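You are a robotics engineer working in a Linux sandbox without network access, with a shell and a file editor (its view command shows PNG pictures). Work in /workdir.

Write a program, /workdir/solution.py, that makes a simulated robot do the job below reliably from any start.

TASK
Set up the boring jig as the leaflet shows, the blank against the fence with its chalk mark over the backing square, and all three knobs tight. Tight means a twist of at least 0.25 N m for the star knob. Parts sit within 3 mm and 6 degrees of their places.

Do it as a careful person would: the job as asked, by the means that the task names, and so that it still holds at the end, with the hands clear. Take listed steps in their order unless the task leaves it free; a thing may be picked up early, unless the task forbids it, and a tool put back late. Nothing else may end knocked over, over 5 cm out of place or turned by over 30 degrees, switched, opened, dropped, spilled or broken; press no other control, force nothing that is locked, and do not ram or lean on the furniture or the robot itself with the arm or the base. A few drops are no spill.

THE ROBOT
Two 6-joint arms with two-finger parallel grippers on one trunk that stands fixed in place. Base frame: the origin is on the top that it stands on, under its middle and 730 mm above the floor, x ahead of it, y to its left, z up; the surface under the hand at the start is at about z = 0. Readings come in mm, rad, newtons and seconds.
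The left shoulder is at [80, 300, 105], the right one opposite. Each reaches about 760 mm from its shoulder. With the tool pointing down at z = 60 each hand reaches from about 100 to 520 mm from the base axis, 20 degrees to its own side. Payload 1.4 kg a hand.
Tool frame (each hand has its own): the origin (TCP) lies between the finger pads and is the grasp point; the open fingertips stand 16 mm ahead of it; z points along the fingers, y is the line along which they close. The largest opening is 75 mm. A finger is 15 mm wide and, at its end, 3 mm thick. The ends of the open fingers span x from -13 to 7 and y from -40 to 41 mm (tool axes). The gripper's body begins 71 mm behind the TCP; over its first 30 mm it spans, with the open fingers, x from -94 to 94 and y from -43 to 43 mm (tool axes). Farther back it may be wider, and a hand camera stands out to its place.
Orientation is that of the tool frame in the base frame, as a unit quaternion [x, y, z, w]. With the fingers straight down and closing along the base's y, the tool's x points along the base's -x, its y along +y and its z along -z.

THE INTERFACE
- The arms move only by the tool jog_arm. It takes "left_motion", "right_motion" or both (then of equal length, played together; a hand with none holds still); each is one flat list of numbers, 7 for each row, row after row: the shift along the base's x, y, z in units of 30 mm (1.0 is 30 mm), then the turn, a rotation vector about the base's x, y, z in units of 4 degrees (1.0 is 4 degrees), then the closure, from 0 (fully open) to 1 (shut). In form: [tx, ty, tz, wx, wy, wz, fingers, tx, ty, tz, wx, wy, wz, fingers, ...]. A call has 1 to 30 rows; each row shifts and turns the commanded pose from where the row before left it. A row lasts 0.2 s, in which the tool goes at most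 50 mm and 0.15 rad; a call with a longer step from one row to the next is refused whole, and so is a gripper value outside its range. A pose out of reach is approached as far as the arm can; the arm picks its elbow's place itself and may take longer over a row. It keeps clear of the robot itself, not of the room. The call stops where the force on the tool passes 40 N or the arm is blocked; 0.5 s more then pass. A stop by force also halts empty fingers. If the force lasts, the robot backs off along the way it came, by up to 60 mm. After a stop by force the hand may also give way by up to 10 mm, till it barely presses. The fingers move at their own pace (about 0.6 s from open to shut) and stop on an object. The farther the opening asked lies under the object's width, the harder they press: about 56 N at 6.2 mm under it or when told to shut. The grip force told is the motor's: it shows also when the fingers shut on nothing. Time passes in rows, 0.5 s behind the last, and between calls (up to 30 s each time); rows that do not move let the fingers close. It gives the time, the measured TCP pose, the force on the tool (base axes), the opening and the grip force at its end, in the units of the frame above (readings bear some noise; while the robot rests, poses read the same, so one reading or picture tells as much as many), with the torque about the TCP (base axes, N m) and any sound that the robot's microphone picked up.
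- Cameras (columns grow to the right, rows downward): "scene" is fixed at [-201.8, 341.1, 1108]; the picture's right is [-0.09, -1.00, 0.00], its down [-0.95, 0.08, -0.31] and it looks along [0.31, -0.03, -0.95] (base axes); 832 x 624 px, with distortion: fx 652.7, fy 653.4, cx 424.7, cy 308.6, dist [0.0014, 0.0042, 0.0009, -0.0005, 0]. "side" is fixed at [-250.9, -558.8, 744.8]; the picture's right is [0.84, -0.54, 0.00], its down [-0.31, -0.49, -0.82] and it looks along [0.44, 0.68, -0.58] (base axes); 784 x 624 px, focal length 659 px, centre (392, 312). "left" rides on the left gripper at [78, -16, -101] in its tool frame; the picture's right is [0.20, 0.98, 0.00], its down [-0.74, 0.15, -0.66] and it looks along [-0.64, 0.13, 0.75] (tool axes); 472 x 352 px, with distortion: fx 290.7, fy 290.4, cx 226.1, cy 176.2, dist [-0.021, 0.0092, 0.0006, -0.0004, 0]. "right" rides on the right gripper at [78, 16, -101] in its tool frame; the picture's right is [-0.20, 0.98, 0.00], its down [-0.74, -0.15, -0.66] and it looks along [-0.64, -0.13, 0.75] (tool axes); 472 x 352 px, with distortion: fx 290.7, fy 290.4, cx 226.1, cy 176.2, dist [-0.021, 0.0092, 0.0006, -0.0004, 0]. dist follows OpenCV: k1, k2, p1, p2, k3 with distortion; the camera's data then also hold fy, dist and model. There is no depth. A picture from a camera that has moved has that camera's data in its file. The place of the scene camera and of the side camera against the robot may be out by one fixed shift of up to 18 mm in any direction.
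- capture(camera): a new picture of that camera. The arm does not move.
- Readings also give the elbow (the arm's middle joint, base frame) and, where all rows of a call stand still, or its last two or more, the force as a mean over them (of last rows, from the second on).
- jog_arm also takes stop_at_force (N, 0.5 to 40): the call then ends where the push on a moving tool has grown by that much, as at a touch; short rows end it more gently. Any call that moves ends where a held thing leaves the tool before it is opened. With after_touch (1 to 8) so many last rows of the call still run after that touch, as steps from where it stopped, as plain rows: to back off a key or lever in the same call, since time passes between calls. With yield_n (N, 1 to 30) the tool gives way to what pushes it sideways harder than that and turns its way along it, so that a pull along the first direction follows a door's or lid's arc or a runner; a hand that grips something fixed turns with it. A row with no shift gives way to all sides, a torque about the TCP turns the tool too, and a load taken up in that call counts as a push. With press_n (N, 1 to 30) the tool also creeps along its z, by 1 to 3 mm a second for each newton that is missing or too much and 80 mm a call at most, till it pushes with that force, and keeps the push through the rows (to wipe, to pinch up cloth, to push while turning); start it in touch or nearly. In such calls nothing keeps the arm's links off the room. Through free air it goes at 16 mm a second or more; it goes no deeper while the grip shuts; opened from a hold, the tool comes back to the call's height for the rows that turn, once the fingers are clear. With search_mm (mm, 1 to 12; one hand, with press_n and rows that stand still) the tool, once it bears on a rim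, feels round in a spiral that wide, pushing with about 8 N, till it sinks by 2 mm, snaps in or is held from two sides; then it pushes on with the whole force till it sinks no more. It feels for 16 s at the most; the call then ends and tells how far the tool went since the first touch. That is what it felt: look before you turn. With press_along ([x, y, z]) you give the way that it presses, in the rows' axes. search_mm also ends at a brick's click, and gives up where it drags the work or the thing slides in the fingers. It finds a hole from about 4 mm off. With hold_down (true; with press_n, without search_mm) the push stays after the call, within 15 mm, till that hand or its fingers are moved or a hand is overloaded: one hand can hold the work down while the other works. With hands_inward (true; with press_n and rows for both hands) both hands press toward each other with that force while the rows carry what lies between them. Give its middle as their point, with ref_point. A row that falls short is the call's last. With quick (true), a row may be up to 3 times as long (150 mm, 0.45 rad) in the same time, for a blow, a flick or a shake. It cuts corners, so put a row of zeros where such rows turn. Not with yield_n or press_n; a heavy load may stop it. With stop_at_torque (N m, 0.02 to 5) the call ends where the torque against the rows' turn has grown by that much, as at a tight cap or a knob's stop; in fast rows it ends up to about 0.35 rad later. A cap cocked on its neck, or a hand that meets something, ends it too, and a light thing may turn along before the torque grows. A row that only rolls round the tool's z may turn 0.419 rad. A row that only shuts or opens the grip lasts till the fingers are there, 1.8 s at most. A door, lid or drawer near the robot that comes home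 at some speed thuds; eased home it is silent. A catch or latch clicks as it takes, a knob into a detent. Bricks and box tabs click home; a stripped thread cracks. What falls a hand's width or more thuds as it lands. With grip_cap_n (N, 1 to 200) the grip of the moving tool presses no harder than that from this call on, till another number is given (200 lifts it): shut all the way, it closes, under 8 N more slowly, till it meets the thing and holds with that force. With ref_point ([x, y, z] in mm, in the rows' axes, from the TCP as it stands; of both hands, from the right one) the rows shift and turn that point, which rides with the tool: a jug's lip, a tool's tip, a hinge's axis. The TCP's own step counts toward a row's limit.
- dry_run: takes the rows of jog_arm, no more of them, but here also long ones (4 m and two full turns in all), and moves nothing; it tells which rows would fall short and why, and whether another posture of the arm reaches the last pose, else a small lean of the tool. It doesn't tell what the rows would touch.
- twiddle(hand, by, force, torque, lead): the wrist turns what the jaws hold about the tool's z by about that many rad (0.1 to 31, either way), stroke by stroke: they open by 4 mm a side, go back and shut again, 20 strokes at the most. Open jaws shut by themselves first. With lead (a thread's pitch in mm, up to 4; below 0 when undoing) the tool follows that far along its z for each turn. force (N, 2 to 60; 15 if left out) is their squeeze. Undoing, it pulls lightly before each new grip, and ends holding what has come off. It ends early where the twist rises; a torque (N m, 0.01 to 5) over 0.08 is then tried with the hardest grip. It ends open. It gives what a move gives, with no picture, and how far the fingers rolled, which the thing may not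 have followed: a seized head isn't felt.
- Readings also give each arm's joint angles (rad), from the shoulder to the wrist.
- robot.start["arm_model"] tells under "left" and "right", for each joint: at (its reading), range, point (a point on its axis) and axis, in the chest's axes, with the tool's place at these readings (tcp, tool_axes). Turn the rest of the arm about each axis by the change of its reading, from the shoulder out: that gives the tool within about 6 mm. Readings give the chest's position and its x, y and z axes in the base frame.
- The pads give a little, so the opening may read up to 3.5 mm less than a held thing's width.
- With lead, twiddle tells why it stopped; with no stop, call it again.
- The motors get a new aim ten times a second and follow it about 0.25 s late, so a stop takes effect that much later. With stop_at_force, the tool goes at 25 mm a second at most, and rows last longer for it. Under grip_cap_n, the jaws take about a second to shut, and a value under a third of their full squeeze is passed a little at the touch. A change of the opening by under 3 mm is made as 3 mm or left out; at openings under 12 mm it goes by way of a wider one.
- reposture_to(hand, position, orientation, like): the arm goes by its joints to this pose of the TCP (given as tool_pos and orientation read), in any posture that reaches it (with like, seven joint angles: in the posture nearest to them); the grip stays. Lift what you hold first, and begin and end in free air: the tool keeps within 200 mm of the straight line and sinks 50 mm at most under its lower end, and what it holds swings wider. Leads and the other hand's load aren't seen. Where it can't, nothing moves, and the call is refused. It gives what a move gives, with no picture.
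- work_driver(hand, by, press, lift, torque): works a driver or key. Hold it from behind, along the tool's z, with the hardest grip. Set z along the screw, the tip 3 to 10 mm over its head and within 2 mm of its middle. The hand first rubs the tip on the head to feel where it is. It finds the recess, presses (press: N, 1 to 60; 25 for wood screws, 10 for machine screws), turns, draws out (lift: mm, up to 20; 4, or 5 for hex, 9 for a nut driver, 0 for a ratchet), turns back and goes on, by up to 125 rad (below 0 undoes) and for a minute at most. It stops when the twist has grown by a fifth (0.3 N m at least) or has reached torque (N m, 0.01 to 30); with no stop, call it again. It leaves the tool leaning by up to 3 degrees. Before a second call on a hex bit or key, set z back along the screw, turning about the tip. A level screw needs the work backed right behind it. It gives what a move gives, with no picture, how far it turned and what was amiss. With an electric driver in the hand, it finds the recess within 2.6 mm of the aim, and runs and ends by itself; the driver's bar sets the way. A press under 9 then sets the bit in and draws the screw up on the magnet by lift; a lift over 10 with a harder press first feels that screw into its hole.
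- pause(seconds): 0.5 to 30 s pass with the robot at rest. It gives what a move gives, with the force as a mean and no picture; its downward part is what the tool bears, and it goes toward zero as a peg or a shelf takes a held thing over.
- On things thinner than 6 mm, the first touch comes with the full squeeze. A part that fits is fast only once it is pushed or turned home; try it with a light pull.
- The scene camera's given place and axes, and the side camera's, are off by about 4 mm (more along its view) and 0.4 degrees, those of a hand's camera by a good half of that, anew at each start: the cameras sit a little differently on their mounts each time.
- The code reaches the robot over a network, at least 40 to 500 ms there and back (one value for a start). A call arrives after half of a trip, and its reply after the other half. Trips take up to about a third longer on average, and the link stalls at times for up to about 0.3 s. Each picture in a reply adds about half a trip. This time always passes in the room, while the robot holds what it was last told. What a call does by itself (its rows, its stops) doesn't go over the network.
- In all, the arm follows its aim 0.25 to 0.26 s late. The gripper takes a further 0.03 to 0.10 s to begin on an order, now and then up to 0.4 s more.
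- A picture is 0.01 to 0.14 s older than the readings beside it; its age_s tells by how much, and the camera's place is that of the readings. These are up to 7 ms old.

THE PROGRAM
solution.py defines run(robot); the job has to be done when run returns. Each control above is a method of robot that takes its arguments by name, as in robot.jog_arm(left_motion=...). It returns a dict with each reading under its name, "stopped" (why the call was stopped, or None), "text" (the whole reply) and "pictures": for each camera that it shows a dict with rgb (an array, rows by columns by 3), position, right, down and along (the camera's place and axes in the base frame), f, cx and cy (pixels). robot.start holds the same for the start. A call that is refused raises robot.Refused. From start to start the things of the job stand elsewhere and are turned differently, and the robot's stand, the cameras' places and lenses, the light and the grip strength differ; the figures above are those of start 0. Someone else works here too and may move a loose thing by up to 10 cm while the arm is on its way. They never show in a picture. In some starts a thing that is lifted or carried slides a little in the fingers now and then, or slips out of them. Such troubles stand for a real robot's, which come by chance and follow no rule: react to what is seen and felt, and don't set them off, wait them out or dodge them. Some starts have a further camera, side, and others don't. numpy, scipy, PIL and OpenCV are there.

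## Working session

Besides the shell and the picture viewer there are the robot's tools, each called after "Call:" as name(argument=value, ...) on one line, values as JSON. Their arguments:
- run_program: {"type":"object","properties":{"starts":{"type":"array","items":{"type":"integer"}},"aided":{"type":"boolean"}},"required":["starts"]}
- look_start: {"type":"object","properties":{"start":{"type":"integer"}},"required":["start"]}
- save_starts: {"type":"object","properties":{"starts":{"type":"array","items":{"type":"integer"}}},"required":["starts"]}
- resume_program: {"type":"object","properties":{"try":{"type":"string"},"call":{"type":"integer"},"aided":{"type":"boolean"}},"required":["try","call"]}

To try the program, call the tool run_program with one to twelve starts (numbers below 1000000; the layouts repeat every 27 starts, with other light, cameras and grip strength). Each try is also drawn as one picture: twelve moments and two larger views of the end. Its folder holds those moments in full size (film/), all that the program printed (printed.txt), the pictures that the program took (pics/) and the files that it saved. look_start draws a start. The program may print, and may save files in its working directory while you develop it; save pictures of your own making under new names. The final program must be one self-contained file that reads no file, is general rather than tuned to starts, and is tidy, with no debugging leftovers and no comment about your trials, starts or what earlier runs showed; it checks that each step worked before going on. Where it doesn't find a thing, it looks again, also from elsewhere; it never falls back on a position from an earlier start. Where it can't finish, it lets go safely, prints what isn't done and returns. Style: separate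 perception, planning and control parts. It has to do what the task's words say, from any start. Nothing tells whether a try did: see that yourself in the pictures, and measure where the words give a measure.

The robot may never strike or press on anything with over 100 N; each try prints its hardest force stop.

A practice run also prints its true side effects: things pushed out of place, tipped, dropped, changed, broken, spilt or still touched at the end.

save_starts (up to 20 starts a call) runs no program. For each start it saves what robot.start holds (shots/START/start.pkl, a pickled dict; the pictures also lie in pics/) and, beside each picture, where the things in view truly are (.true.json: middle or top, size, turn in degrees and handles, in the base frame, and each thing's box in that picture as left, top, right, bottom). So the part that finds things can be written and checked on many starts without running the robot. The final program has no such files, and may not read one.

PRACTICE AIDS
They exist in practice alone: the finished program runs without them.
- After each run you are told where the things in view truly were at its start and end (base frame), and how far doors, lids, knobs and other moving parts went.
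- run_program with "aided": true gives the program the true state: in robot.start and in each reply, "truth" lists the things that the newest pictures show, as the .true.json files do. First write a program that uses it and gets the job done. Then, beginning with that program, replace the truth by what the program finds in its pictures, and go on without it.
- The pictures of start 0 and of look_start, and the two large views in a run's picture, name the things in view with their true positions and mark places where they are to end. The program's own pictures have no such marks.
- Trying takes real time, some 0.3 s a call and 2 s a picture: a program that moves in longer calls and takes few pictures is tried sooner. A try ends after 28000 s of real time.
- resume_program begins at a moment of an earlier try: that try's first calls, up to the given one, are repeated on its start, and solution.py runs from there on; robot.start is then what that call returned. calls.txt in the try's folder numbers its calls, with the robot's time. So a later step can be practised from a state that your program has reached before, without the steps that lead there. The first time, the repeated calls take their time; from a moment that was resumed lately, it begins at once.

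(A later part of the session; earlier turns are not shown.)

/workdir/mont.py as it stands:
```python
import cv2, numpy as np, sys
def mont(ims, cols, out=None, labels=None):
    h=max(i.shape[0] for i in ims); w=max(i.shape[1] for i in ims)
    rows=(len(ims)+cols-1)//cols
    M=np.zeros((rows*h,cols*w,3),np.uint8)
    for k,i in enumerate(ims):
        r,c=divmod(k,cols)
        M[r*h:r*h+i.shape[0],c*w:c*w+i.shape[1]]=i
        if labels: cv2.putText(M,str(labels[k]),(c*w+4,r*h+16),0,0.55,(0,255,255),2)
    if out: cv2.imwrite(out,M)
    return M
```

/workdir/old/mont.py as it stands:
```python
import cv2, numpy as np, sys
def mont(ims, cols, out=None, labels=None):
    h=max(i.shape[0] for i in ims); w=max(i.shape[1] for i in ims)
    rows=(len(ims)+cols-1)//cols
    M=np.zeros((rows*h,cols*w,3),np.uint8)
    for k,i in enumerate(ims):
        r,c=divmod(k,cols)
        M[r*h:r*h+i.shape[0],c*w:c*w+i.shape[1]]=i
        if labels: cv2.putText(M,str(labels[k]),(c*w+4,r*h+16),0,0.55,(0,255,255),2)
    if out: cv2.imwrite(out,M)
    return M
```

Call:
run_program(starts=[271,272,273,274,276,277,278,279,280,282,284,285])

```text
start 271: the program ran to its end; ended at 1590 s after 999 calls; force stops 0; side effects: none; picture: runs/037_start271/film.png
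truly, at the start (base frame, mm): backing square middle [277.0, -305.0, 6.0], turned -44.0 degrees; beech fence middle [431.0, -70.0, 15.0], turned -94.0 degrees; washer middle [343.0, 238.0, 25.0], turned -99.0 degrees; stop pin middle [18.0, 91.0, 18.0], turned 26.0 degrees; washer middle [293.0, 246.0, 25.0], turned -99.0 degrees; stop pin middle [119.0, 66.0, 18.0], turned -4.0 degrees; opener blank middle [280.0, -423.0, 11.0], turned 127.0 degrees; heel block middle [14.0, -101.0, 13.0], turned 135.0 degrees; clamp bar middle [403.0, -302.0, 7.0], turned 81.0 degrees; star knob middle [485.0, 201.0, 12.0], turned 155.0 degrees; star knob middle [405.0, 144.0, 27.0], turned 163.0 degrees; star knob middle [328.0, 161.0, 27.0], turned 35.0 degrees; knob board middle [345.0, 205.0, 14.0], turned -99.0 degrees; stop holder middle [208.0, 185.0, 10.0], turned -90.0 degrees; cross screwdriver middle [338.0, -525.0, 15.0], turned 0.0 degrees; jig leaflet middle [612.0, -109.0, 133.0], turned -93.0 degrees
truly, at the end (base frame, mm): backing square middle [290.0, -19.0, 32.0], turned -1.0 degrees; beech fence middle [333.0, -51.0, 53.0], turned -91.0 degrees; washer middle [331.0, -165.0, 69.0], turned -145.0 degrees; stop pin middle [289.0, -130.0, 40.0], turned -41.0 degrees; washer middle [335.0, 65.0, 69.0], turned -130.0 degrees; stop pin middle [290.0, 21.0, 40.0], turned 11.0 degrees; opener blank middle [289.0, -55.0, 49.0], turned -91.0 degrees; heel block middle [210.0, -84.0, 47.0], turned 89.0 degrees; clamp bar middle [243.0, -84.0, 67.0], turned 89.0 degrees; star knob middle [244.0, -84.0, 86.0], turned -98.0 degrees; star knob middle [334.0, 65.0, 83.0], turned -14.0 degrees; star knob middle [332.0, -165.0, 83.0], turned 165.0 degrees; cross screwdriver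 middle [338.0, -525.0, 15.0], turned 0.0 degrees; knob board middle [345.0, 205.0, 14.0], turned -99.0 degrees; cast opener middle [258.0, -615.0, 17.0], turned 0.0 degrees; stop holder middle [208.0, 185.0, 10.0], turned -90.0 degrees
The jig is set up.

start 272: the program ran to its end; ended at 1350 s after 558 calls; force stops 0; side effects: none; picture: runs/037_start272/film.png
truly, at the start (base frame, mm): backing square middle [101.0, 163.0, 6.0], turned -95.0 degrees; beech fence middle [441.0, 340.0, 15.0], turned -90.0 degrees; washer middle [372.0, 624.0, 25.0], turned -79.0 degrees; stop pin middle [195.0, 752.0, 18.0], turned 61.0 degrees; washer middle [323.0, 615.0, 25.0], turned -79.0 degrees; stop pin middle [175.0, 682.0, 18.0], turned 148.0 degrees; opener blank middle [159.0, -35.0, 11.0], turned -122.0 degrees; heel block middle [266.0, 137.0, 13.0], turned -104.0 degrees; clamp bar middle [356.0, 128.0, 7.0], turned 158.0 degrees; star knob middle [472.0, 642.0, 14.0], turned -102.0 degrees; star knob middle [443.0, 572.0, 27.0], turned -79.0 degrees; star knob middle [384.0, 561.0, 27.0], turned -79.0 degrees; stop holder middle [208.0, 585.0, 10.0], turned -90.0 degrees; cross screw middle [463.0, -298.0, 24.0], turned -90.0 degrees; cross screw middle [463.0, -342.0, 24.0], turned -90.0 degrees; screw block middle [463.0, -320.0, 11.0], turned -90.0 degrees
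truly, at the end (base frame, mm): backing square middle [288.0, 380.0, 32.0], turned 90.0 degrees; beech fence middle [331.0, 351.0, 53.0], turned -90.0 degrees; stop pin middle [288.0, 421.0, 40.0], turned 19.0 degrees; washer middle [332.0, 235.0, 69.0], turned -139.0 degrees; stop pin middle [288.0, 269.0, 40.0], turned 74.0 degrees; opener blank middle [288.0, 345.0, 49.0], turned -90.0 degrees; heel block middle [209.0, 315.0, 47.0], turned -90.0 degrees; clamp bar middle [243.0, 315.0, 67.0], turned -90.0 degrees; star knob middle [243.0, 315.0, 86.0], turned 30.0 degrees; star knob middle [331.0, 465.0, 83.0], turned 107.0 degrees; star knob middle [332.0, 235.0, 83.0], turned 106.0 degrees; cross screw middle [463.0, -298.0, 24.0], turned -90.0 degrees; cross screw middle [463.0, -342.0, 24.0], turned -90.0 degrees; screw block middle [463.0, -320.0, 11.0], turned -90.0 degrees; thumb nut middle [463.0, -453.0, 23.0], turned -90.0 degrees; cast opener middle [258.0, -215.0, 17.0], turned 0.0 degrees
The jig is set up.

start 273: the program ran to its end; ended at 1406 s after 603 calls; force stops 0; side effects: none; picture: runs/037_start273/film.png
truly, at the start (base frame, mm): backing square middle [228.0, 183.0, 6.0], turned 49.0 degrees; beech fence middle [439.0, 396.0, 15.0], turned -88.0 degrees; washer middle [333.0, 726.0, 25.0], turned -92.0 degrees; stop pin middle [146.0, 607.0, 18.0], turned 28.0 degrees; washer middle [283.0, 728.0, 25.0], turned -92.0 degrees; stop pin middle [107.0, 726.0, 18.0], turned 156.0 degrees; opener blank middle [239.0, 77.0, 11.0], turned -168.0 degrees; heel block middle [116.0, 525.0, 13.0], turned -15.0 degrees; clamp bar middle [474.0, 186.0, 7.0], turned -171.0 degrees; star knob middle [424.0, 777.0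, 12.0], turned -156.0 degrees; star knob middle [468.0, 673.0, 12.0], turned -65.0 degrees; star knob middle [336.0, 681.0, 27.0], turned 178.0 degrees; cross screw middle [463.0, -242.0, 24.0], turned -90.0 degrees; thumb nut middle [463.0, -353.0, 23.0], turned -90.0 degrees; oak backboard middle [318.0, -350.0, 41.0], turned -90.0 degrees; screw block middle [463.0, -220.0, 11.0], turned -90.0 degrees
truly, at the end (base frame, mm): backing square middle [288.0, 480.0, 32.0], turned 90.0 degrees; beech fence middle [331.0, 450.0, 53.0], turned -90.0 degrees; washer middle [332.0, 336.0, 69.0], turned -76.0 degrees; stop pin middle [289.0, 369.0, 40.0], turned -32.0 degrees; stop pin middle [288.0, 521.0, 40.0], turned 117.0 degrees; opener blank middle [288.0, 445.0, 49.0], turned -90.0 degrees; heel block middle [209.0, 415.0, 47.0], turned -90.0 degrees; clamp bar middle [243.0, 415.0, 67.0], turned -90.0 degrees; star knob middle [331.0, 565.0, 83.0], turned 47.0 degrees; star knob middle [332.0, 335.0, 83.0], turned 105.0 degrees; star knob middle [244.0, 415.0, 86.0], turned -20.0 degrees; cross screw middle [463.0, -242.0, 24.0], turned -90.0 degrees; thumb nut middle [463.0, -353.0, 23.0], turned -90.0 degrees; oak backboard middle [318.0, -350.0, 41.0], turned -90.0 degrees; screw block middle [463.0, -220.0, 11.0], turned -90.0 degrees; cross screw middle [463.0, -198.0, 24.0], turned -90.0 degrees
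The jig is set up.

start 274: the program ran to its end; ended at 1447 s after 599 calls; force stops 0; side effects: none; picture: runs/037_start274/film.png
truly, at the start (base frame, mm): backing square middle [145.0, -103.0, 6.0], turned -134.0 degrees; beech fence middle [408.0, 181.0, 15.0], turned -90.0 degrees; washer middle [333.0, 441.0, 25.0], turned -85.0 degrees; stop pin middle [104.0, 117.0, 18.0], turned 71.0 degrees; washer middle [284.0, 436.0, 25.0], turned -85.0 degrees; stop pin middle [129.0, 461.0, 18.0], turned 135.0 degrees; opener blank middle [274.0, -133.0, 11.0], turned -33.0 degrees; heel block middle [352.0, -225.0, 13.0], turned -9.0 degrees; clamp bar middle [415.0, -38.0, 7.0], turned 7.0 degrees; star knob middle [470.0, 449.0, 12.0], turned 177.0 degrees; star knob middle [391.0, 421.0, 27.0], turned 52.0 degrees; star knob middle [305.0, 353.0, 27.0], turned -73.0 degrees; cross screwdriver middle [338.0, -325.0, 15.0], turned 0.0 degrees; knob board middle [344.0, 410.0, 14.0], turned -85.0 degrees; jig base middle [278.0, 150.0, 41.0], turned -90.0 degrees; cast opener middle [258.0, -415.0, 17.0], turned 0.0 degrees
truly, at the end (base frame, mm): backing square middle [289.0, 181.0, 32.0], turned -90.0 degrees; beech fence middle [332.0, 151.0, 53.0], turned -90.0 degrees; washer middle [333.0, 265.0, 69.0], turned -113.0 degrees; stop pin middle [289.0, 222.0, 40.0], turned 147.0 degrees; washer middle [332.0, 36.0, 69.0], turned -159.0 degrees; stop pin middle [289.0, 70.0, 40.0], turned 30.0 degrees; opener blank middle [289.0, 146.0, 49.0], turned -90.0 degrees; heel block middle [209.0, 116.0, 47.0], turned 90.0 degrees; clamp bar middle [243.0, 115.0, 67.0], turned 90.0 degrees; star knob middle [333.0, 266.0,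 83.0], turned -18.0 degrees; star knob middle [332.0, 36.0, 83.0], turned -136.0 degrees; star knob middle [244.0, 116.0, 86.0], turned 24.0 degrees; stop holder middle [208.0, 385.0, 10.0], turned -90.0 degrees; cast opener middle [258.0, -415.0, 17.0], turned 0.0 degrees; knob board middle [344.0, 410.0, 14.0], turned -85.0 degrees; cross screwdriver middle [338.0, -325.0, 15.0], turned 0.0 degrees
Trying again: the backing square has moved.
The jig is set up.

start 276: the program ran to its end; ended at 1615 s after 672 calls; force stops 0; side effects: none; picture: runs/037_start276/film.png
truly, at the start (base frame, mm): backing square middle [144.0, -197.0, 6.0], turned 86.0 degrees; beech fence middle [439.0, 60.0, 15.0], turned 98.0 degrees; washer middle [323.0, 423.0, 25.0], turned -87.0 degrees; stop pin middle [374.0, 526.0, 18.0], turned -10.0 degrees; washer middle [273.0, 420.0, 25.0], turned -87.0 degrees; stop pin middle [141.0, 244.0, 18.0], turned 1.0 degrees; opener blank middle [306.0, -190.0, 11.0], turned -65.0 degrees; heel block middle [119.0, 14.0, 13.0], turned -47.0 degrees; clamp bar middle [77.0, 101.0, 7.0], turned 155.0 degrees; star knob middle [394.0, 391.0, 27.0], turned -82.0 degrees; star knob middle [390.0, 311.0, 19.0], turned 148.0 degrees; star knob middle [326.0, 359.0, 27.0], turned -87.0 degrees; cross screwdriver middle [338.0, -325.0, 15.0], turned 0.0 degrees; knob board middle [333.0, 391.0, 14.0], turned -87.0 degrees; jig base middle [278.0, 150.0, 41.0], turned -90.0 degrees; cast opener middle [258.0, -415.0, 17.0], turned 0.0 degrees
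truly, at the end (base frame, mm): backing square middle [290.0, 180.0, 32.0], turned 179.0 degrees; beech fence middle [333.0, 150.0, 53.0], turned 89.0 degrees; washer middle [332.0, 35.0, 69.0], turned -147.0 degrees; stop pin middle [291.0, 221.0, 40.0], turned -71.0 degrees; stop pin middle [289.0, 69.0, 40.0], turned -149.0 degrees; opener blank middle [290.0, 144.0, 49.0], turned -91.0 degrees; heel block middle [211.0, 116.0, 47.0], turned -91.0 degrees; clamp bar middle [244.0, 116.0, 67.0], turned -90.0 degrees; star knob middle [335.0, 265.0, 83.0], turned 102.0 degrees; star knob middle [244.0, 116.0, 86.0], turned -28.0 degrees; star knob middle [332.0, 35.0, 83.0], turned 47.0 degrees; cast opener middle [258.0, -415.0, 17.0], turned 0.0 degrees; stop holder middle [208.0, 385.0, 10.0], turned -90.0 degrees; knob board middle [332.0, 391.0, 14.0], turned -87.0 degrees; cross screwdriver middle [338.0, -325.0, 15.0], turned 0.0 degrees; oak backboard middle [318.0, -650.0, 41.0], turned -90.0 degrees
Trying again: a move was refused (row 1 steps farther than a row can; nothing moved).
The jig is set up.

start 277: the program ran to its end; ended at 1469 s after 649 calls; force stops 0; side effects: none; picture: runs/037_start277/film.png
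truly, at the start (base frame, mm): backing square middle [148.0, 233.0, 6.0], turned -102.0 degrees; beech fence middle [442.0, 435.0, 15.0], turned -76.0 degrees; washer middle [335.0, 727.0, 25.0], turned -90.0 degrees; stop pin middle [22.0, 676.0, 18.0], turned 173.0 degrees; washer middle [285.0, 727.0, 25.0], turned -90.0 degrees; stop pin middle [329.0, 794.0, 18.0], turned -178.0 degrees; opener blank middle [378.0, 76.0, 11.0], turned 38.0 degrees; heel block middle [94.0, 443.0, 13.0], turned 176.0 degrees; clamp bar middle [435.0, 183.0, 7.0], turned -91.0 degrees; star knob middle [413.0, 798.0, 12.0], turned 157.0 degrees; star knob middle [474.0, 671.0, 12.0], turned -2.0 degrees; star knob middle [389.0, 643.0, 27.0], turned 169.0 degrees; cross screw middle [463.0, -242.0, 24.0], turned -90.0 degrees; thumb nut middle [463.0, -353.0, 23.0], turned -90.0 degrees; oak backboard middle [318.0, -350.0, 41.0], turned -90.0 degrees; screw block middle [463.0, -220.0, 11.0], turned -90.0 degrees
truly, at the end (base frame, mm): backing square middle [288.0, 480.0, 32.0], turned -180.0 degrees; beech fence middle [332.0, 450.0, 53.0], turned -90.0 degrees; washer middle [333.0, 335.0, 69.0], turned -131.0 degrees; stop pin middle [288.0, 521.0, 40.0], turned 128.0 degrees; washer middle [332.0, 565.0, 69.0], turned -105.0 degrees; stop pin middle [289.0, 369.0, 40.0], turned 139.0 degrees; opener blank middle [289.0, 445.0, 49.0], turned -90.0 degrees; heel block middle [210.0, 414.0, 47.0], turned 90.0 degrees; clamp bar middle [244.0, 414.0, 67.0], turned -90.0 degrees; star knob middle [332.0, 335.0, 83.0], turned -69.0 degrees; star knob middle [244.0, 415.0, 86.0], turned -147.0 degrees; star knob middle [332.0, 565.0, 83.0], turned -133.0 degrees; cross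 screw middle [463.0, -242.0, 24.0], turned -90.0 degrees; thumb nut middle [463.0, -353.0, 23.0], turned -90.0 degrees; oak backboard middle [318.0, -350.0, 41.0], turned -90.0 degrees; screw block middle [463.0, -220.0, 11.0], turned -90.0 degrees
Trying again: the backing square is not under the hand.
Trying again: the backing square is not under the hand.
Trying again: the backing square is not where it was.
The jig is set up.

start 278: the program ran to its end; ended at 1332 s after 585 calls; force stops 0; side effects: none; picture: runs/037_start278/film.png
truly, at the start (base frame, mm): backing square middle [210.0, -255.0, 6.0], turned -68.0 degrees; beech fence middle [457.0, -110.0, 15.0], turned -92.0 degrees; washer middle [319.0, 227.0, 25.0], turned -82.0 degrees; stop pin middle [141.0, 56.0, 18.0], turned -75.0 degrees; washer middle [269.0, 220.0, 25.0], turned -82.0 degrees; stop pin middle [140.0, -3.0, 18.0], turned -118.0 degrees; opener blank middle [215.0, -388.0, 11.0], turned 124.0 degrees; heel block middle [371.0, -330.0, 13.0], turned -137.0 degrees; clamp bar middle [85.0, -84.0, 7.0], turned 140.0 degrees; star knob middle [466.0, 238.0, 12.0], turned -60.0 degrees; star knob middle [467.0, 159.0, 12.0], turned -47.0 degrees; star knob middle [328.0, 163.0, 27.0], turned -82.0 degrees; knob board middle [331.0, 196.0, 14.0], turned -82.0 degrees; stop holder middle [208.0, 185.0, 10.0], turned -90.0 degrees; jig leaflet middle [602.0, -151.0, 133.0], turned -91.0 degrees; cross screwdriver middle [338.0, -525.0, 15.0], turned 0.0 degrees
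truly, at the end (base frame, mm): backing square middle [289.0, -19.0, 32.0], turned -90.0 degrees; beech fence middle [331.0, -50.0, 53.0], turned -91.0 degrees; washer middle [331.0, -164.0, 69.0], turned -128.0 degrees; stop pin middle [288.0, 22.0, 40.0], turned -60.0 degrees; washer middle [332.0, 65.0, 69.0], turned -98.0 degrees; stop pin middle [287.0, -130.0, 40.0], turned -88.0 degrees; opener blank middle [288.0, -55.0, 49.0], turned -91.0 degrees; heel block middle [208.0, -83.0, 47.0], turned -91.0 degrees; clamp bar middle [243.0, -84.0, 67.0], turned 90.0 degrees; star knob middle [330.0, -165.0, 83.0], turned 49.0 degrees; star knob middle [332.0, 65.0, 83.0], turned 166.0 degrees; star knob middle [243.0, -84.0, 86.0], turned 83.0 degrees; cross screwdriver middle [338.0, -525.0, 15.0], turned 0.0 degrees; cast opener middle [258.0, -615.0, 17.0], turned 0.0 degrees; knob board middle [331.0, 196.0, 14.0], turned -82.0 degrees; stop holder middle [208.0, 185.0, 10.0], turned -90.0 degrees
The jig is set up.

start 279: the program ran to its end; ended at 1552 s after 644 calls; force stops 0; side effects: none; picture: runs/037_start279/film.png
truly, at the start (base frame, mm): backing square middle [7.0, -146.0, 6.0], turned -93.0 degrees; beech fence middle [430.0, -70.0, 15.0], turned -98.0 degrees; washer middle [348.0, 235.0, 25.0], turned -94.0 degrees; stop pin middle [517.0, 251.0, 18.0], turned -57.0 degrees; washer middle [298.0, 239.0, 25.0], turned -94.0 degrees; stop pin middle [358.0, 341.0, 18.0], turned -14.0 degrees; opener blank middle [309.0, -308.0, 11.0], turned 16.0 degrees; heel block middle [81.0, -56.0, 13.0], turned 171.0 degrees; clamp bar middle [260.0, -425.0, 7.0], turned 47.0 degrees; star knob middle [422.0, 230.0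, 27.0], turned 101.0 degrees; star knob middle [444.0, 158.0, 14.0], turned 66.0 degrees; star knob middle [302.0, 165.0, 27.0], turned 22.0 degrees; knob board middle [354.0, 203.0, 14.0], turned -94.0 degrees; stop holder middle [208.0, 185.0, 10.0], turned -90.0 degrees; cross screwdriver middle [338.0, -525.0, 15.0], turned 0.0 degrees; jig base middle [278.0, -50.0, 41.0], turned -90.0 degrees
truly, at the end (base frame, mm): backing square middle [289.0, -19.0, 32.0], turned 180.0 degrees; beech fence middle [332.0, -50.0, 53.0], turned -90.0 degrees; washer middle [333.0, -164.0, 69.0], turned -146.0 degrees; stop pin middle [289.0, 22.0, 40.0], turned -98.0 degrees; washer middle [333.0, 66.0, 69.0], turned -125.0 degrees; stop pin middle [289.0, -130.0, 40.0], turned -89.0 degrees; opener blank middle [289.0, -55.0, 49.0], turned -90.0 degrees; heel block middle [210.0, -84.0, 47.0], turned -90.0 degrees; clamp bar middle [244.0, -84.0, 67.0], turned 90.0 degrees; star knob middle [333.0, 66.0, 83.0], turned -73.0 degrees; star knob middle [332.0, -164.0, 83.0], turned 165.0 degrees; star knob middle [244.0, -84.0, 86.0], turned 148.0 degrees; cross screwdriver middle [338.0, -525.0, 15.0], turned 0.0 degrees; cast opener middle [258.0, -615.0, 17.0], turned 0.0 degrees; knob board middle [354.0, 203.0, 14.0], turned -94.0 degrees; stop holder middle [208.0, 185.0, 10.0], turned -90.0 degrees
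Trying again: the star knob has moved.
The jig is set up.

start 280: the program ran to its end; ended at 1632 s after 616 calls; force stops 0; side effects: none; picture: runs/037_start280/film.png
truly, at the start (base frame, mm): backing square middle [281.0, -305.0, 6.0], turned 151.0 degrees; beech fence middle [411.0, -98.0, 15.0], turned -89.0 degrees; washer middle [325.0, 224.0, 25.0], turned -86.0 degrees; stop pin middle [136.0, 5.0, 18.0], turned -166.0 degrees; washer middle [275.0, 220.0, 25.0], turned -86.0 degrees; stop pin middle [343.0, 308.0, 18.0], turned 44.0 degrees; opener blank middle [205.0, -428.0, 11.0], turned -37.0 degrees; heel block middle [181.0, -328.0, 13.0], turned 175.0 degrees; clamp bar middle [497.0, -269.0, 7.0], turned -2.0 degrees; star knob middle [361.0, 276.0, 19.0], turned 10.0 degrees; star knob middle [439.0, 173.0, 12.0], turned 92.0 degrees; star knob middle [268.0, 149.0, 27.0], turned -72.0 degrees; knob board middle [335.0, 192.0, 14.0], turned -86.0 degrees; stop holder middle [208.0, 185.0, 10.0], turned -90.0 degrees; cross screwdriver middle [338.0, -525.0, 15.0], turned 0.0 degrees; jig base middle [278.0, -50.0, 41.0], turned -90.0 degrees
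truly, at the end (base frame, mm): backing square middle [288.0, -19.0, 32.0], turned 179.0 degrees; beech fence middle [332.0, -50.0, 53.0], turned -91.0 degrees; washer middle [330.0, -164.0, 69.0], turned -132.0 degrees; stop pin middle [287.0, -130.0, 40.0], turned -122.0 degrees; washer middle [333.0, 66.0, 69.0], turned -102.0 degrees; stop pin middle [289.0, 22.0, 40.0], turned -48.0 degrees; opener blank middle [288.0, -54.0, 49.0], turned -91.0 degrees; heel block middle [208.0, -83.0, 47.0], turned -91.0 degrees; clamp bar middle [243.0, -84.0, 67.0], turned 89.0 degrees; star knob middle [243.0, -83.0, 86.0], turned 148.0 degrees; star knob middle [333.0, 66.0, 83.0], turned -136.0 degrees; star knob middle [330.0, -164.0, 83.0], turned 171.0 degrees; cross screwdriver middle [338.0, -525.0, 15.0], turned 0.0 degrees; cast opener middle [258.0, -615.0, 17.0], turned 0.0 degrees; knob board middle [335.0, 192.0, 14.0], turned -86.0 degrees; stop holder middle [208.0, 185.0, 10.0], turned -90.0 degrees
Trying again: the arm was stopped on its way.
The jig is set up.

start 282: the program ran to its end; ended at 1357 s after 572 calls; force stops 0; side effects: none; picture: runs/037_start282/film.png
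truly, at the start (base frame, mm): backing square middle [104.0, 86.0, 6.0], turned 21.0 degrees; beech fence middle [423.0, 250.0, 15.0], turned -90.0 degrees; washer middle [335.0, 527.0, 25.0], turned -90.0 degrees; stop pin middle [481.0, 288.0, 18.0], turned 86.0 degrees; washer middle [285.0, 527.0, 25.0], turned -90.0 degrees; stop pin middle [281.0, 604.0, 18.0], turned 111.0 degrees; opener blank middle [174.0, -65.0, 11.0], turned -14.0 degrees; heel block middle [366.0, -25.0, 13.0], turned -144.0 degrees; clamp bar middle [313.0, -133.0, 7.0], turned -100.0 degrees; star knob middle [484.0, 522.0, 12.0], turned 124.0 degrees; star knob middle [464.0, 446.0, 12.0], turned -141.0 degrees; star knob middle [289.0, 468.0, 27.0], turned -113.0 degrees; cross screwdriver middle [338.0, -225.0, 15.0], turned 0.0 degrees; cross screw middle [463.0, -398.0, 24.0], turned -90.0 degrees; stop holder middle [208.0, 485.0, 10.0], turned -90.0 degrees; screw block middle [463.0, -420.0, 11.0], turned -90.0 degrees
truly, at the end (base frame, mm): backing square middle [289.0, 280.0, 32.0], turned 180.0 degrees; beech fence middle [331.0, 251.0, 53.0], turned -90.0 degrees; washer middle [332.0, 365.0, 69.0], turned -120.0 degrees; stop pin middle [288.0, 321.0, 40.0], turned 97.0 degrees; washer middle [332.0, 135.0, 69.0], turned -168.0 degrees; stop pin middle [288.0, 169.0, 40.0], turned 0.0 degrees; opener blank middle [288.0, 246.0, 49.0], turned -90.0 degrees; heel block middle [209.0, 216.0, 47.0], turned -90.0 degrees; clamp bar middle [243.0, 215.0, 67.0], turned -90.0 degrees; star knob middle [332.0, 365.0, 83.0], turned -133.0 degrees; star knob middle [332.0, 135.0, 83.0], turned -21.0 degrees; star knob middle [243.0, 215.0, 86.0], turned 33.0 degrees;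 stop holder middle [208.0, 485.0, 10.0], turned -90.0 degrees; cast opener middle [258.0, -315.0, 17.0], turned 0.0 degrees; oak backboard middle [318.0, -550.0, 41.0], turned -90.0 degrees; knob board middle [343.0, 495.0, 14.0], turned -90.0 degrees
Trying again: the stop pin has moved.
The jig is set up.

start 284: the program ran to its end; ended at 1653 s after 651 calls; force stops 0; side effects: none; picture: runs/037_start284/film.png
truly, at the start (base frame, mm): backing square middle [28.0, -135.0, 6.0], turned 160.0 degrees; beech fence middle [362.0, 2.0, 15.0], turned -91.0 degrees; washer middle [280.0, 278.0, 25.0], turned -84.0 degrees; stop pin middle [30.0, 128.0, 18.0], turned -93.0 degrees; washer middle [231.0, 273.0, 25.0], turned -84.0 degrees; stop pin middle [48.0, -65.0, 18.0], turned 76.0 degrees; opener blank middle [279.0, -271.0, 11.0], turned -4.0 degrees; heel block middle [416.0, -70.0, 13.0], turned -85.0 degrees; clamp bar middle [440.0, -310.0, 7.0], turned 40.0 degrees; star knob middle [351.0, 362.0, 12.0], turned 112.0 degrees; star knob middle [394.0, 215.0, 13.0], turned -8.0 degrees; star knob middle [249.0, 201.0, 27.0], turned 99.0 degrees; knob board middle [292.0, 247.0, 14.0], turned -84.0 degrees; cross screwdriver middle [288.0, -475.0, 15.0], turned 0.0 degrees; stop holder middle [158.0, 235.0, 10.0], turned -90.0 degrees; jig leaflet middle [569.0, 3.0, 133.0], turned -91.0 degrees
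truly, at the end (base frame, mm): backing square middle [238.0, 30.0, 32.0], turned 180.0 degrees; beech fence middle [280.0, 0.0, 53.0], turned -90.0 degrees; washer middle [280.0, -114.0, 69.0], turned -130.0 degrees; stop pin middle [238.0, 72.0, 40.0], turned 147.0 degrees; washer middle [281.0, 116.0, 69.0], turned -114.0 degrees; stop pin middle [236.0, -80.0, 40.0], turned -120.0 degrees; opener blank middle [237.0, -4.0, 49.0], turned -90.0 degrees; heel block middle [158.0, -34.0, 47.0], turned -90.0 degrees; clamp bar middle [191.0, -34.0, 67.0], turned 90.0 degrees; star knob middle [281.0, 115.0, 83.0], turned -134.0 degrees; star knob middle [280.0, -115.0, 83.0], turned 103.0 degrees; star knob middle [192.0, -34.0, 86.0], turned -104.0 degrees; cross screwdriver middle [288.0, -475.0, 15.0], turned 0.0 degrees; cast opener middle [208.0, -565.0, 17.0], turned 0.0 degrees; knob board middle [292.0, 247.0, 14.0], turned -84.0 degrees; stop holder middle [158.0, 235.0, 10.0], turned -90.0 degrees
The jig is set up.

start 285: the program ran to its end; ended at 1439 s after 560 calls; force stops 0; side effects: none; picture: runs/037_start285/film.png
truly, at the start (base frame, mm): backing square middle [145.0, -77.0, 6.0], turned 12.0 degrees; beech fence middle [451.0, 219.0, 15.0], turned -85.0 degrees; washer middle [350.0, 487.0, 25.0], turned -85.0 degrees; stop pin middle [26.0, 479.0, 18.0], turned -97.0 degrees; washer middle [300.0, 483.0, 25.0], turned -85.0 degrees; stop pin middle [493.0, 440.0, 18.0], turned -2.0 degrees; opener blank middle [209.0, -180.0, 11.0], turned -17.0 degrees; heel block middle [126.0, 123.0, 13.0], turned -117.0 degrees; clamp bar middle [432.0, 13.0, 7.0], turned -145.0 degrees; star knob middle [396.0,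 534.0, 14.0], turned 177.0 degrees; star knob middle [439.0, 458.0, 27.0], turned -172.0 degrees; star knob middle [355.0, 424.0, 27.0], turned -85.0 degrees; cross screwdriver middle [338.0, -275.0, 15.0], turned 0.0 degrees; cast opener middle [258.0, -365.0, 17.0], turned 0.0 degrees; cross screw middle [463.0, -448.0, 24.0], turned -90.0 degrees; screw block middle [463.0, -470.0, 11.0], turned -90.0 degrees
truly, at the end (base frame, mm): backing square middle [289.0, 230.0, 32.0], turned 90.0 degrees; beech fence middle [331.0, 201.0, 53.0], turned -90.0 degrees; washer middle [331.0, 86.0, 69.0], turned -144.0 degrees; stop pin middle [289.0, 272.0, 40.0], turned 169.0 degrees; washer middle [332.0, 316.0, 69.0], turned -114.0 degrees; stop pin middle [288.0, 120.0, 40.0], turned -62.0 degrees; opener blank middle [288.0, 196.0, 49.0], turned -90.0 degrees; heel block middle [209.0, 166.0, 47.0], turned -90.0 degrees; clamp bar middle [243.0, 166.0, 67.0], turned 90.0 degrees; star knob middle [243.0, 166.0, 86.0], turned -99.0 degrees; star knob middle [332.0, 85.0, 83.0], turned -12.0 degrees; star knob middle [332.0, 315.0, 83.0], turned 107.0 degrees; stop holder middle [208.0, 435.0, 10.0], turned -90.0 degrees; cast opener middle [258.0, -365.0, 17.0], turned 0.0 degrees; knob board middle [360.0, 456.0, 14.0], turned -85.0 degrees; oak backboard middle [318.0, -600.0, 41.0], turned -90.0 degrees
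The jig is set up.
```

View /workdir/runs/037_start276/film.png

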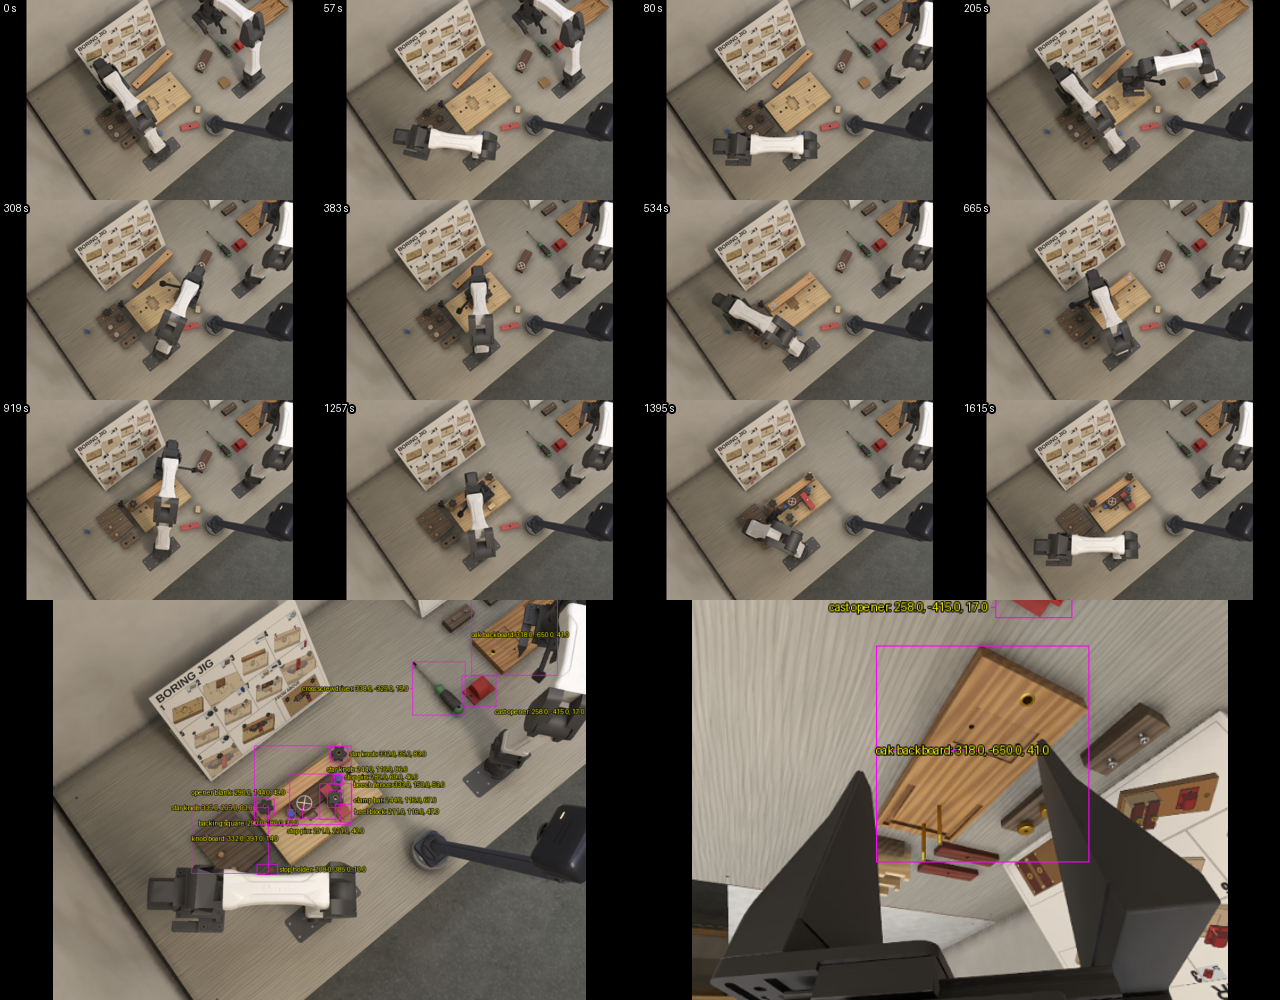

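```bash
cd /workdir; cat fn.sh; ls runs/037_start276 | head; grep -n -i "refus" runs/037_start276/calls.txt | cut -c1-400; for s in 271 276 277 280; do echo $s; awk '{print $2}' runs/037_start$s/calls.txt | sort | uniq -c | sort -rn | head -5; done; head -5 runs/037_start271/calls.txt | cut -c1-300
```

```text
f () 
{ 
    awk -F/ -v a=$2 -v b=$3 '$1+0>=a && $1+0<=b' runs/$1/log.txt | grep -v 'travel\|settle' | cut -c1-${4:-150}
}
calls.txt
film
film.png
pics
printed.txt
solution.py
271
      1 999.1
      1 998.3
      1 998.2
      1 998.0
      1 997.9
276
      2 853.2
      2 63.9
      2 629.1
      2 612.8
      2 590.5
277
      2 904.6
      2 195.2
      2 1065.5
      1 997.8
      1 997.0
280
      1 999.5
      1 997.2
      1 993.8
      1 993.4
      1 991.1
1 16.6 s jog_arm
2 16.7 s capture
3 21.8 s jog_arm
4 22.0 s capture
5 25.3 s jog_arm
```

```bash
cd /workdir; for s in 271 276 277 280 272; do echo $s; awk '{print $4}' runs/037_start$s/calls.txt | sort | uniq -c | sort -rn | head -5; cat runs/037_start$s/printed.txt | tail -5; done; grep -v "jog_arm$\|capture$" runs/037_start276/calls.txt | head; grep -v "jog_arm$\|capture$" runs/037_start280/calls.txt | head;  awk '{printf "%s", ($4=="capture"?"c":($4=="jog_arm"?"j":"?"))} END{print ""}' runs/037_start271/calls.txt
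```

```text
271
    562 jog_arm
    345 dry_run
     91 capture
      1 reposture_to
The jig is set up.
276
    562 jog_arm
     97 capture
     11 dry_run
      1 reposture_to
Trying again: a move was refused (row 1 steps farther than a row can; nothing moved).
The jig is set up.
277
    548 jog_arm
     91 capture
     10 dry_run
Trying again: the backing square is not under the hand.
Trying again: the backing square is not under the hand.
Trying again: the backing square is not where it was.
The jig is set up.
280
    517 jog_arm
     89 capture
      8 dry_run
      2 reposture_to
Trying again: the arm was stopped on its way.
The jig is set up.
272
    473 jog_arm
     80 capture
      5 dry_run
The jig is set up.
54 260.2 s dry_run
55 260.4 s dry_run
434 1105.2 s dry_run
435 1105.3 s dry_run
436 1105.5 s dry_run
437 1105.6 s dry_run
467 1156.5 s dry_run
468 1156.5 s dry_run
497 1218.2 s reposture_to
540 1301.0 s dry_run
90 241.1 s reposture_to
353 952.9 s dry_run
384 1025.1 s dry_run
386 1028.4 s reposture_to
389 1034.2 s dry_run
390 1034.6 s dry_run
391 1035.0 s dry_run
392 1035.4 s dry_run
393 1035.8 s dry_run
419 1092.4 s dry_run
jcjcjcjcjcjcjcjcjjcjjjccjcjcjcjcjcjcjjcjcjcjcjcjjjjjjcjjjjcjjjjjjjjjjjjcjcjcjjjjjjjcjcjjjjjjjjjcjcjjjjjjjjjjjjjjjjjjjjjjjjjjjjjjcjcjcjjjjjjjcjjjjcjjjjjjjcjcjcjjjjjjjjjcjjjjcjjjjjjcjcjcjjjjjjjcjjjjcjjjjjjjjjjjcjjjjjjjjjjjjjjjjjjjjjjjjjjjjjjjjjjjjjjjjjjjjjjjjjjjjjjjcjcjjjjjjjcjjjjjjjcjjjcjjjjjjcjjjjcjjjjjjjjjjjcjjjjjjjjjjjjjjjjjjjjjjjjjjjjjjjjjjjjjjjjjjjjjjjjjjjjjjjc??jjcjjjjjjcjjjjcjjjjjjjjjcjjc???????????????????????????????????????????????????????????????????????????????????????????????????????????????????????????????????????????????????????????????????????????????????????????????????????????????????????????????????????????????????????????????????????????????????????????????????????????????????????????????????jcjjjjjjjjjjjjc??????????jcjjjjjjcjjjjjjjc???jcjjjjjjjcjjjjjcjjjjjjjjjjjcjjc???????jcjjjjjjjjcjjjjcjjjjjjjjjjjjjcjcjcjjjjjjjjcjcjjjjjjjjjjjjjjcjjjjjjjjjcjcjcjjjjjjjcjjjjjcjjjjjjjjjcjcjcjjjjjjjjcjjjjcjjjjjjjjjjjjcjjjjjjj?jjjjjjjjjjjjjjjjjjjjjjjjjjjjjjjjjjjjjjjjjjjjjjjjjjjjjjjjjjj
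```

```bash
cd /workdir; cat src/9_arm.py
```

```text
# ======================================================================================
# Control: one arm
# ======================================================================================

class Trouble(Exception):
    """A step did not work out; it may be tried again."""


class OutOfReach(Trouble):
    """The arm cannot get to a pose."""


class Arm:
    """Moves one arm by true tool poses and keeps its latest readings."""
    SHAKE = np.array([.6, .5, -.5, .5, .5, .5]) * DEG
    MOST_TRIM = np.array([1.2, 1.4, 1.4, 1.4, 1.2, 2]) * DEG

    def __init__(self, robot, side):
        self.robot, self.side, self.sign = robot, side, SIDES[side]
        self.model = ArmModel(self.sign)
        self.slack, self.swing = 0., robot.start[side + "_joint angles"][0]
        self.read(robot.start)
        self.aim = self.read_pose
        self.trim, self.lessons = np.zeros(6), 0
        self.asked_opening = FULL_OPENING
        self.load, self.held, self.width = None, None, 0.

    def read(self, reply):
        """Takes in a reply; the tool's position refines the joint angles, which come coarsely rounded."""
        self.posture = [float(angle) for angle in reply[self.side + "_joint angles"]]
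        q = np.delete(self.posture, 2)
        slopes = position_slopes(q, self.sign)
        miss = reply[self.side + "_tool_pos"] - link_frames(q, self.sign)[6][:3, 3]
        q = q + slopes.T @ np.linalg.solve(slopes @ slopes.T + 1e4 * np.eye(3), miss)
        self.read_pose = link_frames(q, self.sign)[6]
        play = self.model.SWING_PLAY
        self.slack, self.swing = np.clip(self.slack - (q[0] - self.swing), -play, play), q[0]
        self.joints = q + np.r_[self.slack, np.zeros(5)]
        self.opening = reply[self.side + "_opening"]
        self.force = np.array(reply[self.side + "_contact_force"])  #DEV
        self.torque = np.array(reply[self.side + "_torque"])
        self.reply = reply  #DEV

    @property
    def tool(self):
        return self.model.tool(self.joints)

    @property
    def load_points(self):
        """Points on the held thing in the tool frame, or None."""
        return self.load and apply(self.held, self.load.kind.points)

    def hold(self, thing, T):
        """Notes that the fingers have closed on a thing, which lies at T in the tool frame."""
        self.load, self.held, self.width = thing, T, self.opening

    @property
    def aim_joints(self):
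        q = solve_joints(self.aim, self.sign)
        return self.joints if q is None else q

    def joints_for(self, T):
        q = self.model.joints_for(T)
        if q is None:
            raise OutOfReach("a pose is out of reach")
        return q

    def rows(self, path, opening):
        """The motion argument that leads from the present aim through joint poses, and the aim that it ends at."""
        rows, aim = [], self.aim
        for q in path:
            T = link_frames(q, self.sign)[6]
            step, aim = difference(T, aim), T
            rows += [*step[3:] / 30, *step[:3] / (4 * DEG), 1 - opening / FULL_OPENING]
        return {self.side + "_motion": [float(value) for value in rows]}, aim

    def may_reach(self, above, q, opening):
        """Asks the robot whether its guard lets the arm come down to a pose."""
        over = np.r_[above[0], 0, 1.6, 1.45, np.pi / 2, above[5]]
        path = np.vstack([np.linspace(self.aim_joints, over, 5)[1:], np.linspace(over, above, 4)[1:],
                          np.linspace(above, q + (q - above) * 0.1, 3)[1:]])
        try:
            answer = self.robot.dry_run(**self.rows(path, opening)[0])
        except self.robot.Refused:
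            return False
        log('    dry run', answer["text"][:90])  #DEV
        return f" {len(path)} (" not in answer["text"]

    def play(self, path, **options):
        """Sends the arm through joint poses, one to a row; tells whether it ran to the end."""
        for first in range(0, len(path), 30):
            part, start = path[first:first + 30], self.aim_joints
            motion, aim = self.rows(part, self.asked_opening)
            try:
                reply = self.robot.jog_arm(**motion, **options)
            except self.robot.Refused as refusal:
                raise Trouble(f"a move was refused ({refusal})") from refusal
            self.read(reply)
            done = not reply["stopped"] and distance(aim, self.read_pose) < 25
            if done:
                self.aim = aim
            elif "measured one" in (reply["stopped"] or ""):
                self.aim = self.read_pose
            else:  # the aim has stayed on the path, as far along it as the arm got
                trail = np.vstack([np.linspace(a, b, 10) for a, b in zip([start, *part], part)])
                q = min(trail, key=lambda q: np.linalg.norm(q - self.trim - self.joints))
                self.aim = link_frames(q, self.sign)[6]
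            if not done: log('   stopped:', reply["stopped"], distance(aim, self.read_pose), self.force)  #DEV
            if self.load and self.opening < self.width - 6:
                raise Trouble(f"the {self.load.kind.name} has slipped")
            if not done:
                return False
        return True

    def arrive(self, path):
        """Plays a path and ends it with a fading shake, so that friction and play leave the joints at their aims."""
        done = self.play(path[:-1] + [path[-1] + self.SHAKE * (-1) ** k * (1 - k / 6) for k in range(7)])
        self.slack, self.joints = 0., np.r_[self.swing, self.joints[1:]]
        return done

    def travel(self, waypoints):
        """Moves through joint waypoints in free air."""
        path, start = [], self.aim_joints
        for q in waypoints:
            q = q + self.trim
            probes = [link_frames(start + (q - start) * k / 8, self.sign)[6] for k in range(9)]
            steps = np.array([difference(b, a) for a, b in zip(probes, probes[1:])])
            longest = max(np.linalg.norm(steps[:, 3:], axis=1).max() / 34,
                          np.linalg.norm(steps[:, :3], axis=1).max() / 0.115)
            path += list(np.linspace(start, q, int(8 * longest) + 2)[1:])
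            start = q
        if not self.arrive(path):
            self.rest()
            raise Trouble("the arm was stopped on its way")
        log('    travel', len(path), (self.aim - self.read_pose)[:3, 3])  #DEV
        self.lessons = 0
        self.learn(waypoints[-1])

    def learn(self, goal):
        """Trims the aims by what the joints are short of a goal in free air, more warily each time.

        More than sag and friction can account for means that the robot's aim is no longer the one noted here.
        """
        change = (goal - self.joints) * max(1 / (self.lessons + 1.6), 0.25)
        self.trim = self.trim + np.clip(change, -0.6 * DEG, 0.6 * DEG)
        self.lessons += 1
        sag = 12 if self.load and self.load.kind is FENCE else 7.5
        if distance(self.aim, self.read_pose) > sag or (np.abs(self.trim) > self.MOST_TRIM).any():
            self.trim, self.lessons = np.zeros(6), 0
            self.rest()

    def rest(self):
        """Commands the pose that the arm is in, so that the aim is known again."""
        log('   adrift', (self.aim - self.read_pose)[:3, 3], self.force)  #DEV
        self.aim = self.read_pose
        with contextlib.suppress(self.robot.Refused):
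            self.read(self.robot.reposture_to(
                hand=self.side, position=self.aim[:3, 3].tolist(), like=self.posture,
                orientation=Rotation.from_matrix(self.aim[:3, :3]).as_quat().tolist()))
            log('   rested', (self.aim - self.read_pose)[:3, 3])  #DEV

    def aims(self, poses):
        return [self.joints_for(T) + self.trim for T in poses]

    def line(self, T, pace):
        """The joint aims along a straight line from where the tool is to T."""
        start = self.tool
        step = difference(T, start)
        count = int(max(np.linalg.norm(step[3:]) / pace, np.linalg.norm(step[:3]) / 0.1)) + 1
        return self.aims(nudged(start, step * k / count) for k in range(1, count + 1))

    def glide(self, T, pace=10., **options):
        """Moves the tool along a straight line; tells whether it ran to the end."""
        return self.play(self.line(T, pace), **options)

    def lift(self, height, pace=10.):
        """Raises the tool straight by a height; at the end of its reach it leans outward a little, or rises less."""
        outward = np.cross(unit(np.r_[self.tool[:2, 3] - shoulder(self.sign)[:2], 0]), UP)
        for rise, lean in itertools.product(np.arange(height, 0, -2), (0, 0.15 * DEG, 0.35 * DEG)):
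            with contextlib.suppress(OutOfReach):
                return self.glide(nudged(self.tool, np.r_[outward * lean, UP] * rise), pace)

    def ease(self, T, pace=10.):
        return self.arrive(self.line(T, pace))

    def settle(self, T, tolerance):
        """Brings the tool to T in free air."""
        for attempt in range(1, 5):
            self.ease(T)
            miss = (T - self.tool)[:3, 3]
            log('    settle', miss, np.degrees(self.trim))  #DEV
            self.learn(self.joints_for(T))
            if self.lessons and (np.linalg.norm(miss * (1, 1, 0.5)) < tolerance or min(attempt, self.lessons) > 1):
                break

    def creep(self, T, tolerance=1.3):
        """Brings the tool to T and makes up what it is short by plain steps, which friction keeps from overshooting."""
        self.ease(T)
        aim = T
        for _ in range(3):
            miss = (T - self.tool)[:3, 3]
            log('    creep', miss, self.force)  #DEV
            if not tolerance < np.linalg.norm(miss) < 8:  # more than that is not for friction, but for something in the way
                break
            aim = shifted(aim, np.clip(miss, -2.5, 2.5))
            self.play(self.aims([aim]))

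    def lifts_freely(self):
        """Pulls upward lightly; tells whether the hand rose, and stops pulling if it did not."""
        before = self.tool
        self.lift(7, 4)
        log('    pull', (self.tool - before)[:3, 3], self.force, self.torque[2], self.opening)  #DEV
        if (self.tool - before)[2, 3] > 2.7:
            return True
        self.glide(before)
        return False

    def grip(self, opening):
        if opening != self.asked_opening:
            self.asked_opening = float(np.clip(opening, 0, FULL_OPENING))
            self.play([self.aim_joints])
```

```bash
cd /workdir; sed -n '80,96p;376,400p' runs/037_start280/calls.txt | tr '\n' ';'; echo; echo; sed -n '480,510p' runs/037_start276/calls.txt | tr '\n' ';'; echo; ls runs/037_start280/pics | tr '\n' ' ' | sed 's/[0-9]*_[a-z]*.json//g' | cut -c1-2500; echo; ls runs/037_start280/film; cat m.py
```

```text
80 222.2 s jog_arm;81 222.6 s capture;82 224.4 s jog_arm;83 226.8 s jog_arm;84 229.2 s jog_arm;85 231.8 s jog_arm;86 232.9 s jog_arm;87 234.7 s jog_arm;88 236.4 s jog_arm;89 240.0 s jog_arm;90 241.1 s reposture_to;91 241.5 s capture;92 244.6 s jog_arm;93 245.0 s capture;94 248.2 s jog_arm;95 250.9 s jog_arm;96 253.7 s jog_arm;376 1008.2 s jog_arm;377 1009.5 s jog_arm;378 1011.2 s jog_arm;379 1012.3 s jog_arm;380 1013.6 s jog_arm;381 1014.0 s capture;382 1022.6 s jog_arm;383 1023.0 s capture;384 1025.1 s dry_run;385 1027.4 s jog_arm;386 1028.4 s reposture_to;387 1031.7 s jog_arm;388 1032.1 s capture;389 1034.2 s dry_run;390 1034.6 s dry_run;391 1035.0 s dry_run;392 1035.4 s dry_run;393 1035.8 s dry_run;394 1039.9 s jog_arm;395 1040.3 s capture;396 1043.3 s jog_arm;397 1045.8 s jog_arm;398 1048.0 s jog_arm;399 1050.5 s jog_arm;400 1051.6 s jog_arm;

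480 1180.3 s capture;481 1183.5 s jog_arm;482 1185.9 s jog_arm;483 1186.7 s jog_arm;484 1188.7 s jog_arm;485 1188.7 s capture;486 1193.2 s jog_arm;487 1195.5 s jog_arm;488 1196.3 s jog_arm;489 1197.6 s jog_arm;490 1199.0 s jog_arm;491 1200.0 s jog_arm;492 1200.0 s capture;493 1206.0 s jog_arm;494 1206.1 s capture;495 1212.5 s jog_arm;496 1217.4 s jog_arm;497 1218.2 s reposture_to;498 1218.2 s capture;499 1220.4 s jog_arm;500 1222.6 s jog_arm;501 1224.6 s jog_arm;502 1226.7 s jog_arm;503 1228.2 s jog_arm;504 1229.4 s jog_arm;505 1235.1 s jog_arm;506 1235.2 s capture;507 1239.9 s jog_arm;508 1239.9 s capture;509 1244.5 s jog_arm;510 1246.5 s jog_arm;
 000_left.png  000_right.png  000_scene.png  000_side.png  003_left.png  006_left.png  008_left.png  011_left.png  013_left.png  017_left.png  019_left.png  022_left.png  026_left.png  032_scene.png  033_side.png  037_right.png  039_right.png  042_right.png  045_right.png  047_right.png  050_right.png  054_right.png  056_right.png  059_right.png  062_right.png  064_right.png  073_right.png  079_right.png  100_right.png  102_right.png  104_right.png  116_right.png  118_right.png  128_right.png  131_left.png  133_left.png  144_left.png  149_left.png  158_left.png  160_left.png  163_left.png  171_left.png  177_left.png  183_left.png  186_left.png  189_left.png  200_left.png  205_left.png  217_left.png  279_left.png  283_right.png  292_right.png  297_right.png  309_right.png  370_left.png  372_left.png  382_left.png  389_left.png  399_left.png  401_left.png  407_right.png  415_right.png  420_right.png  431_right.png  434_right.png  439_right.png  446_right.png  455_right.png  460_right.png  468_right.png  470_right.png  473_right.png  481_right.png  492_left.png  494_left.png  502_left.png  504_left.png  521_right.png  530_right.png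  532_right.png  534_right.png  542_right.png  548_right.png  558_right.png  560_left.png  562_left.png  565_left.png  575_left.png  584_left.png  588_right.png  597_right.png  602_right.png  612_right.png 

00_0s.png
01_51s.png
02_113s.png
03_171s.png
04_236s.png
05_372s.png
06_526s.png
07_822s.png
08_966s.png
09_1137s.png
10_1404s.png
11_1632s.png
import sys,glob,cv2
from mont import mont
# m.py cols scale run:call ...
cols=int(sys.argv[1]); sc=float(sys.argv[2]); ims=[];lab=[]
for a in sys.argv[3:]:
    r,c=a.split(':')
    for k in c.split(','):
        for f in sorted(glob.glob('runs/%s/o_%04d_*.jpg'%(r,int(k))))[:1]:
            im=cv2.imread(f); s=sc*708/im.shape[1]; ims.append(cv2.resize(im,(int(708*sc),int(528*sc)),interpolation=cv2.INTER_AREA)); lab.append(r[4:]+' '+f.split('/o_')[1][:-4])
mont(ims,cols,'v/a.png',lab)
```

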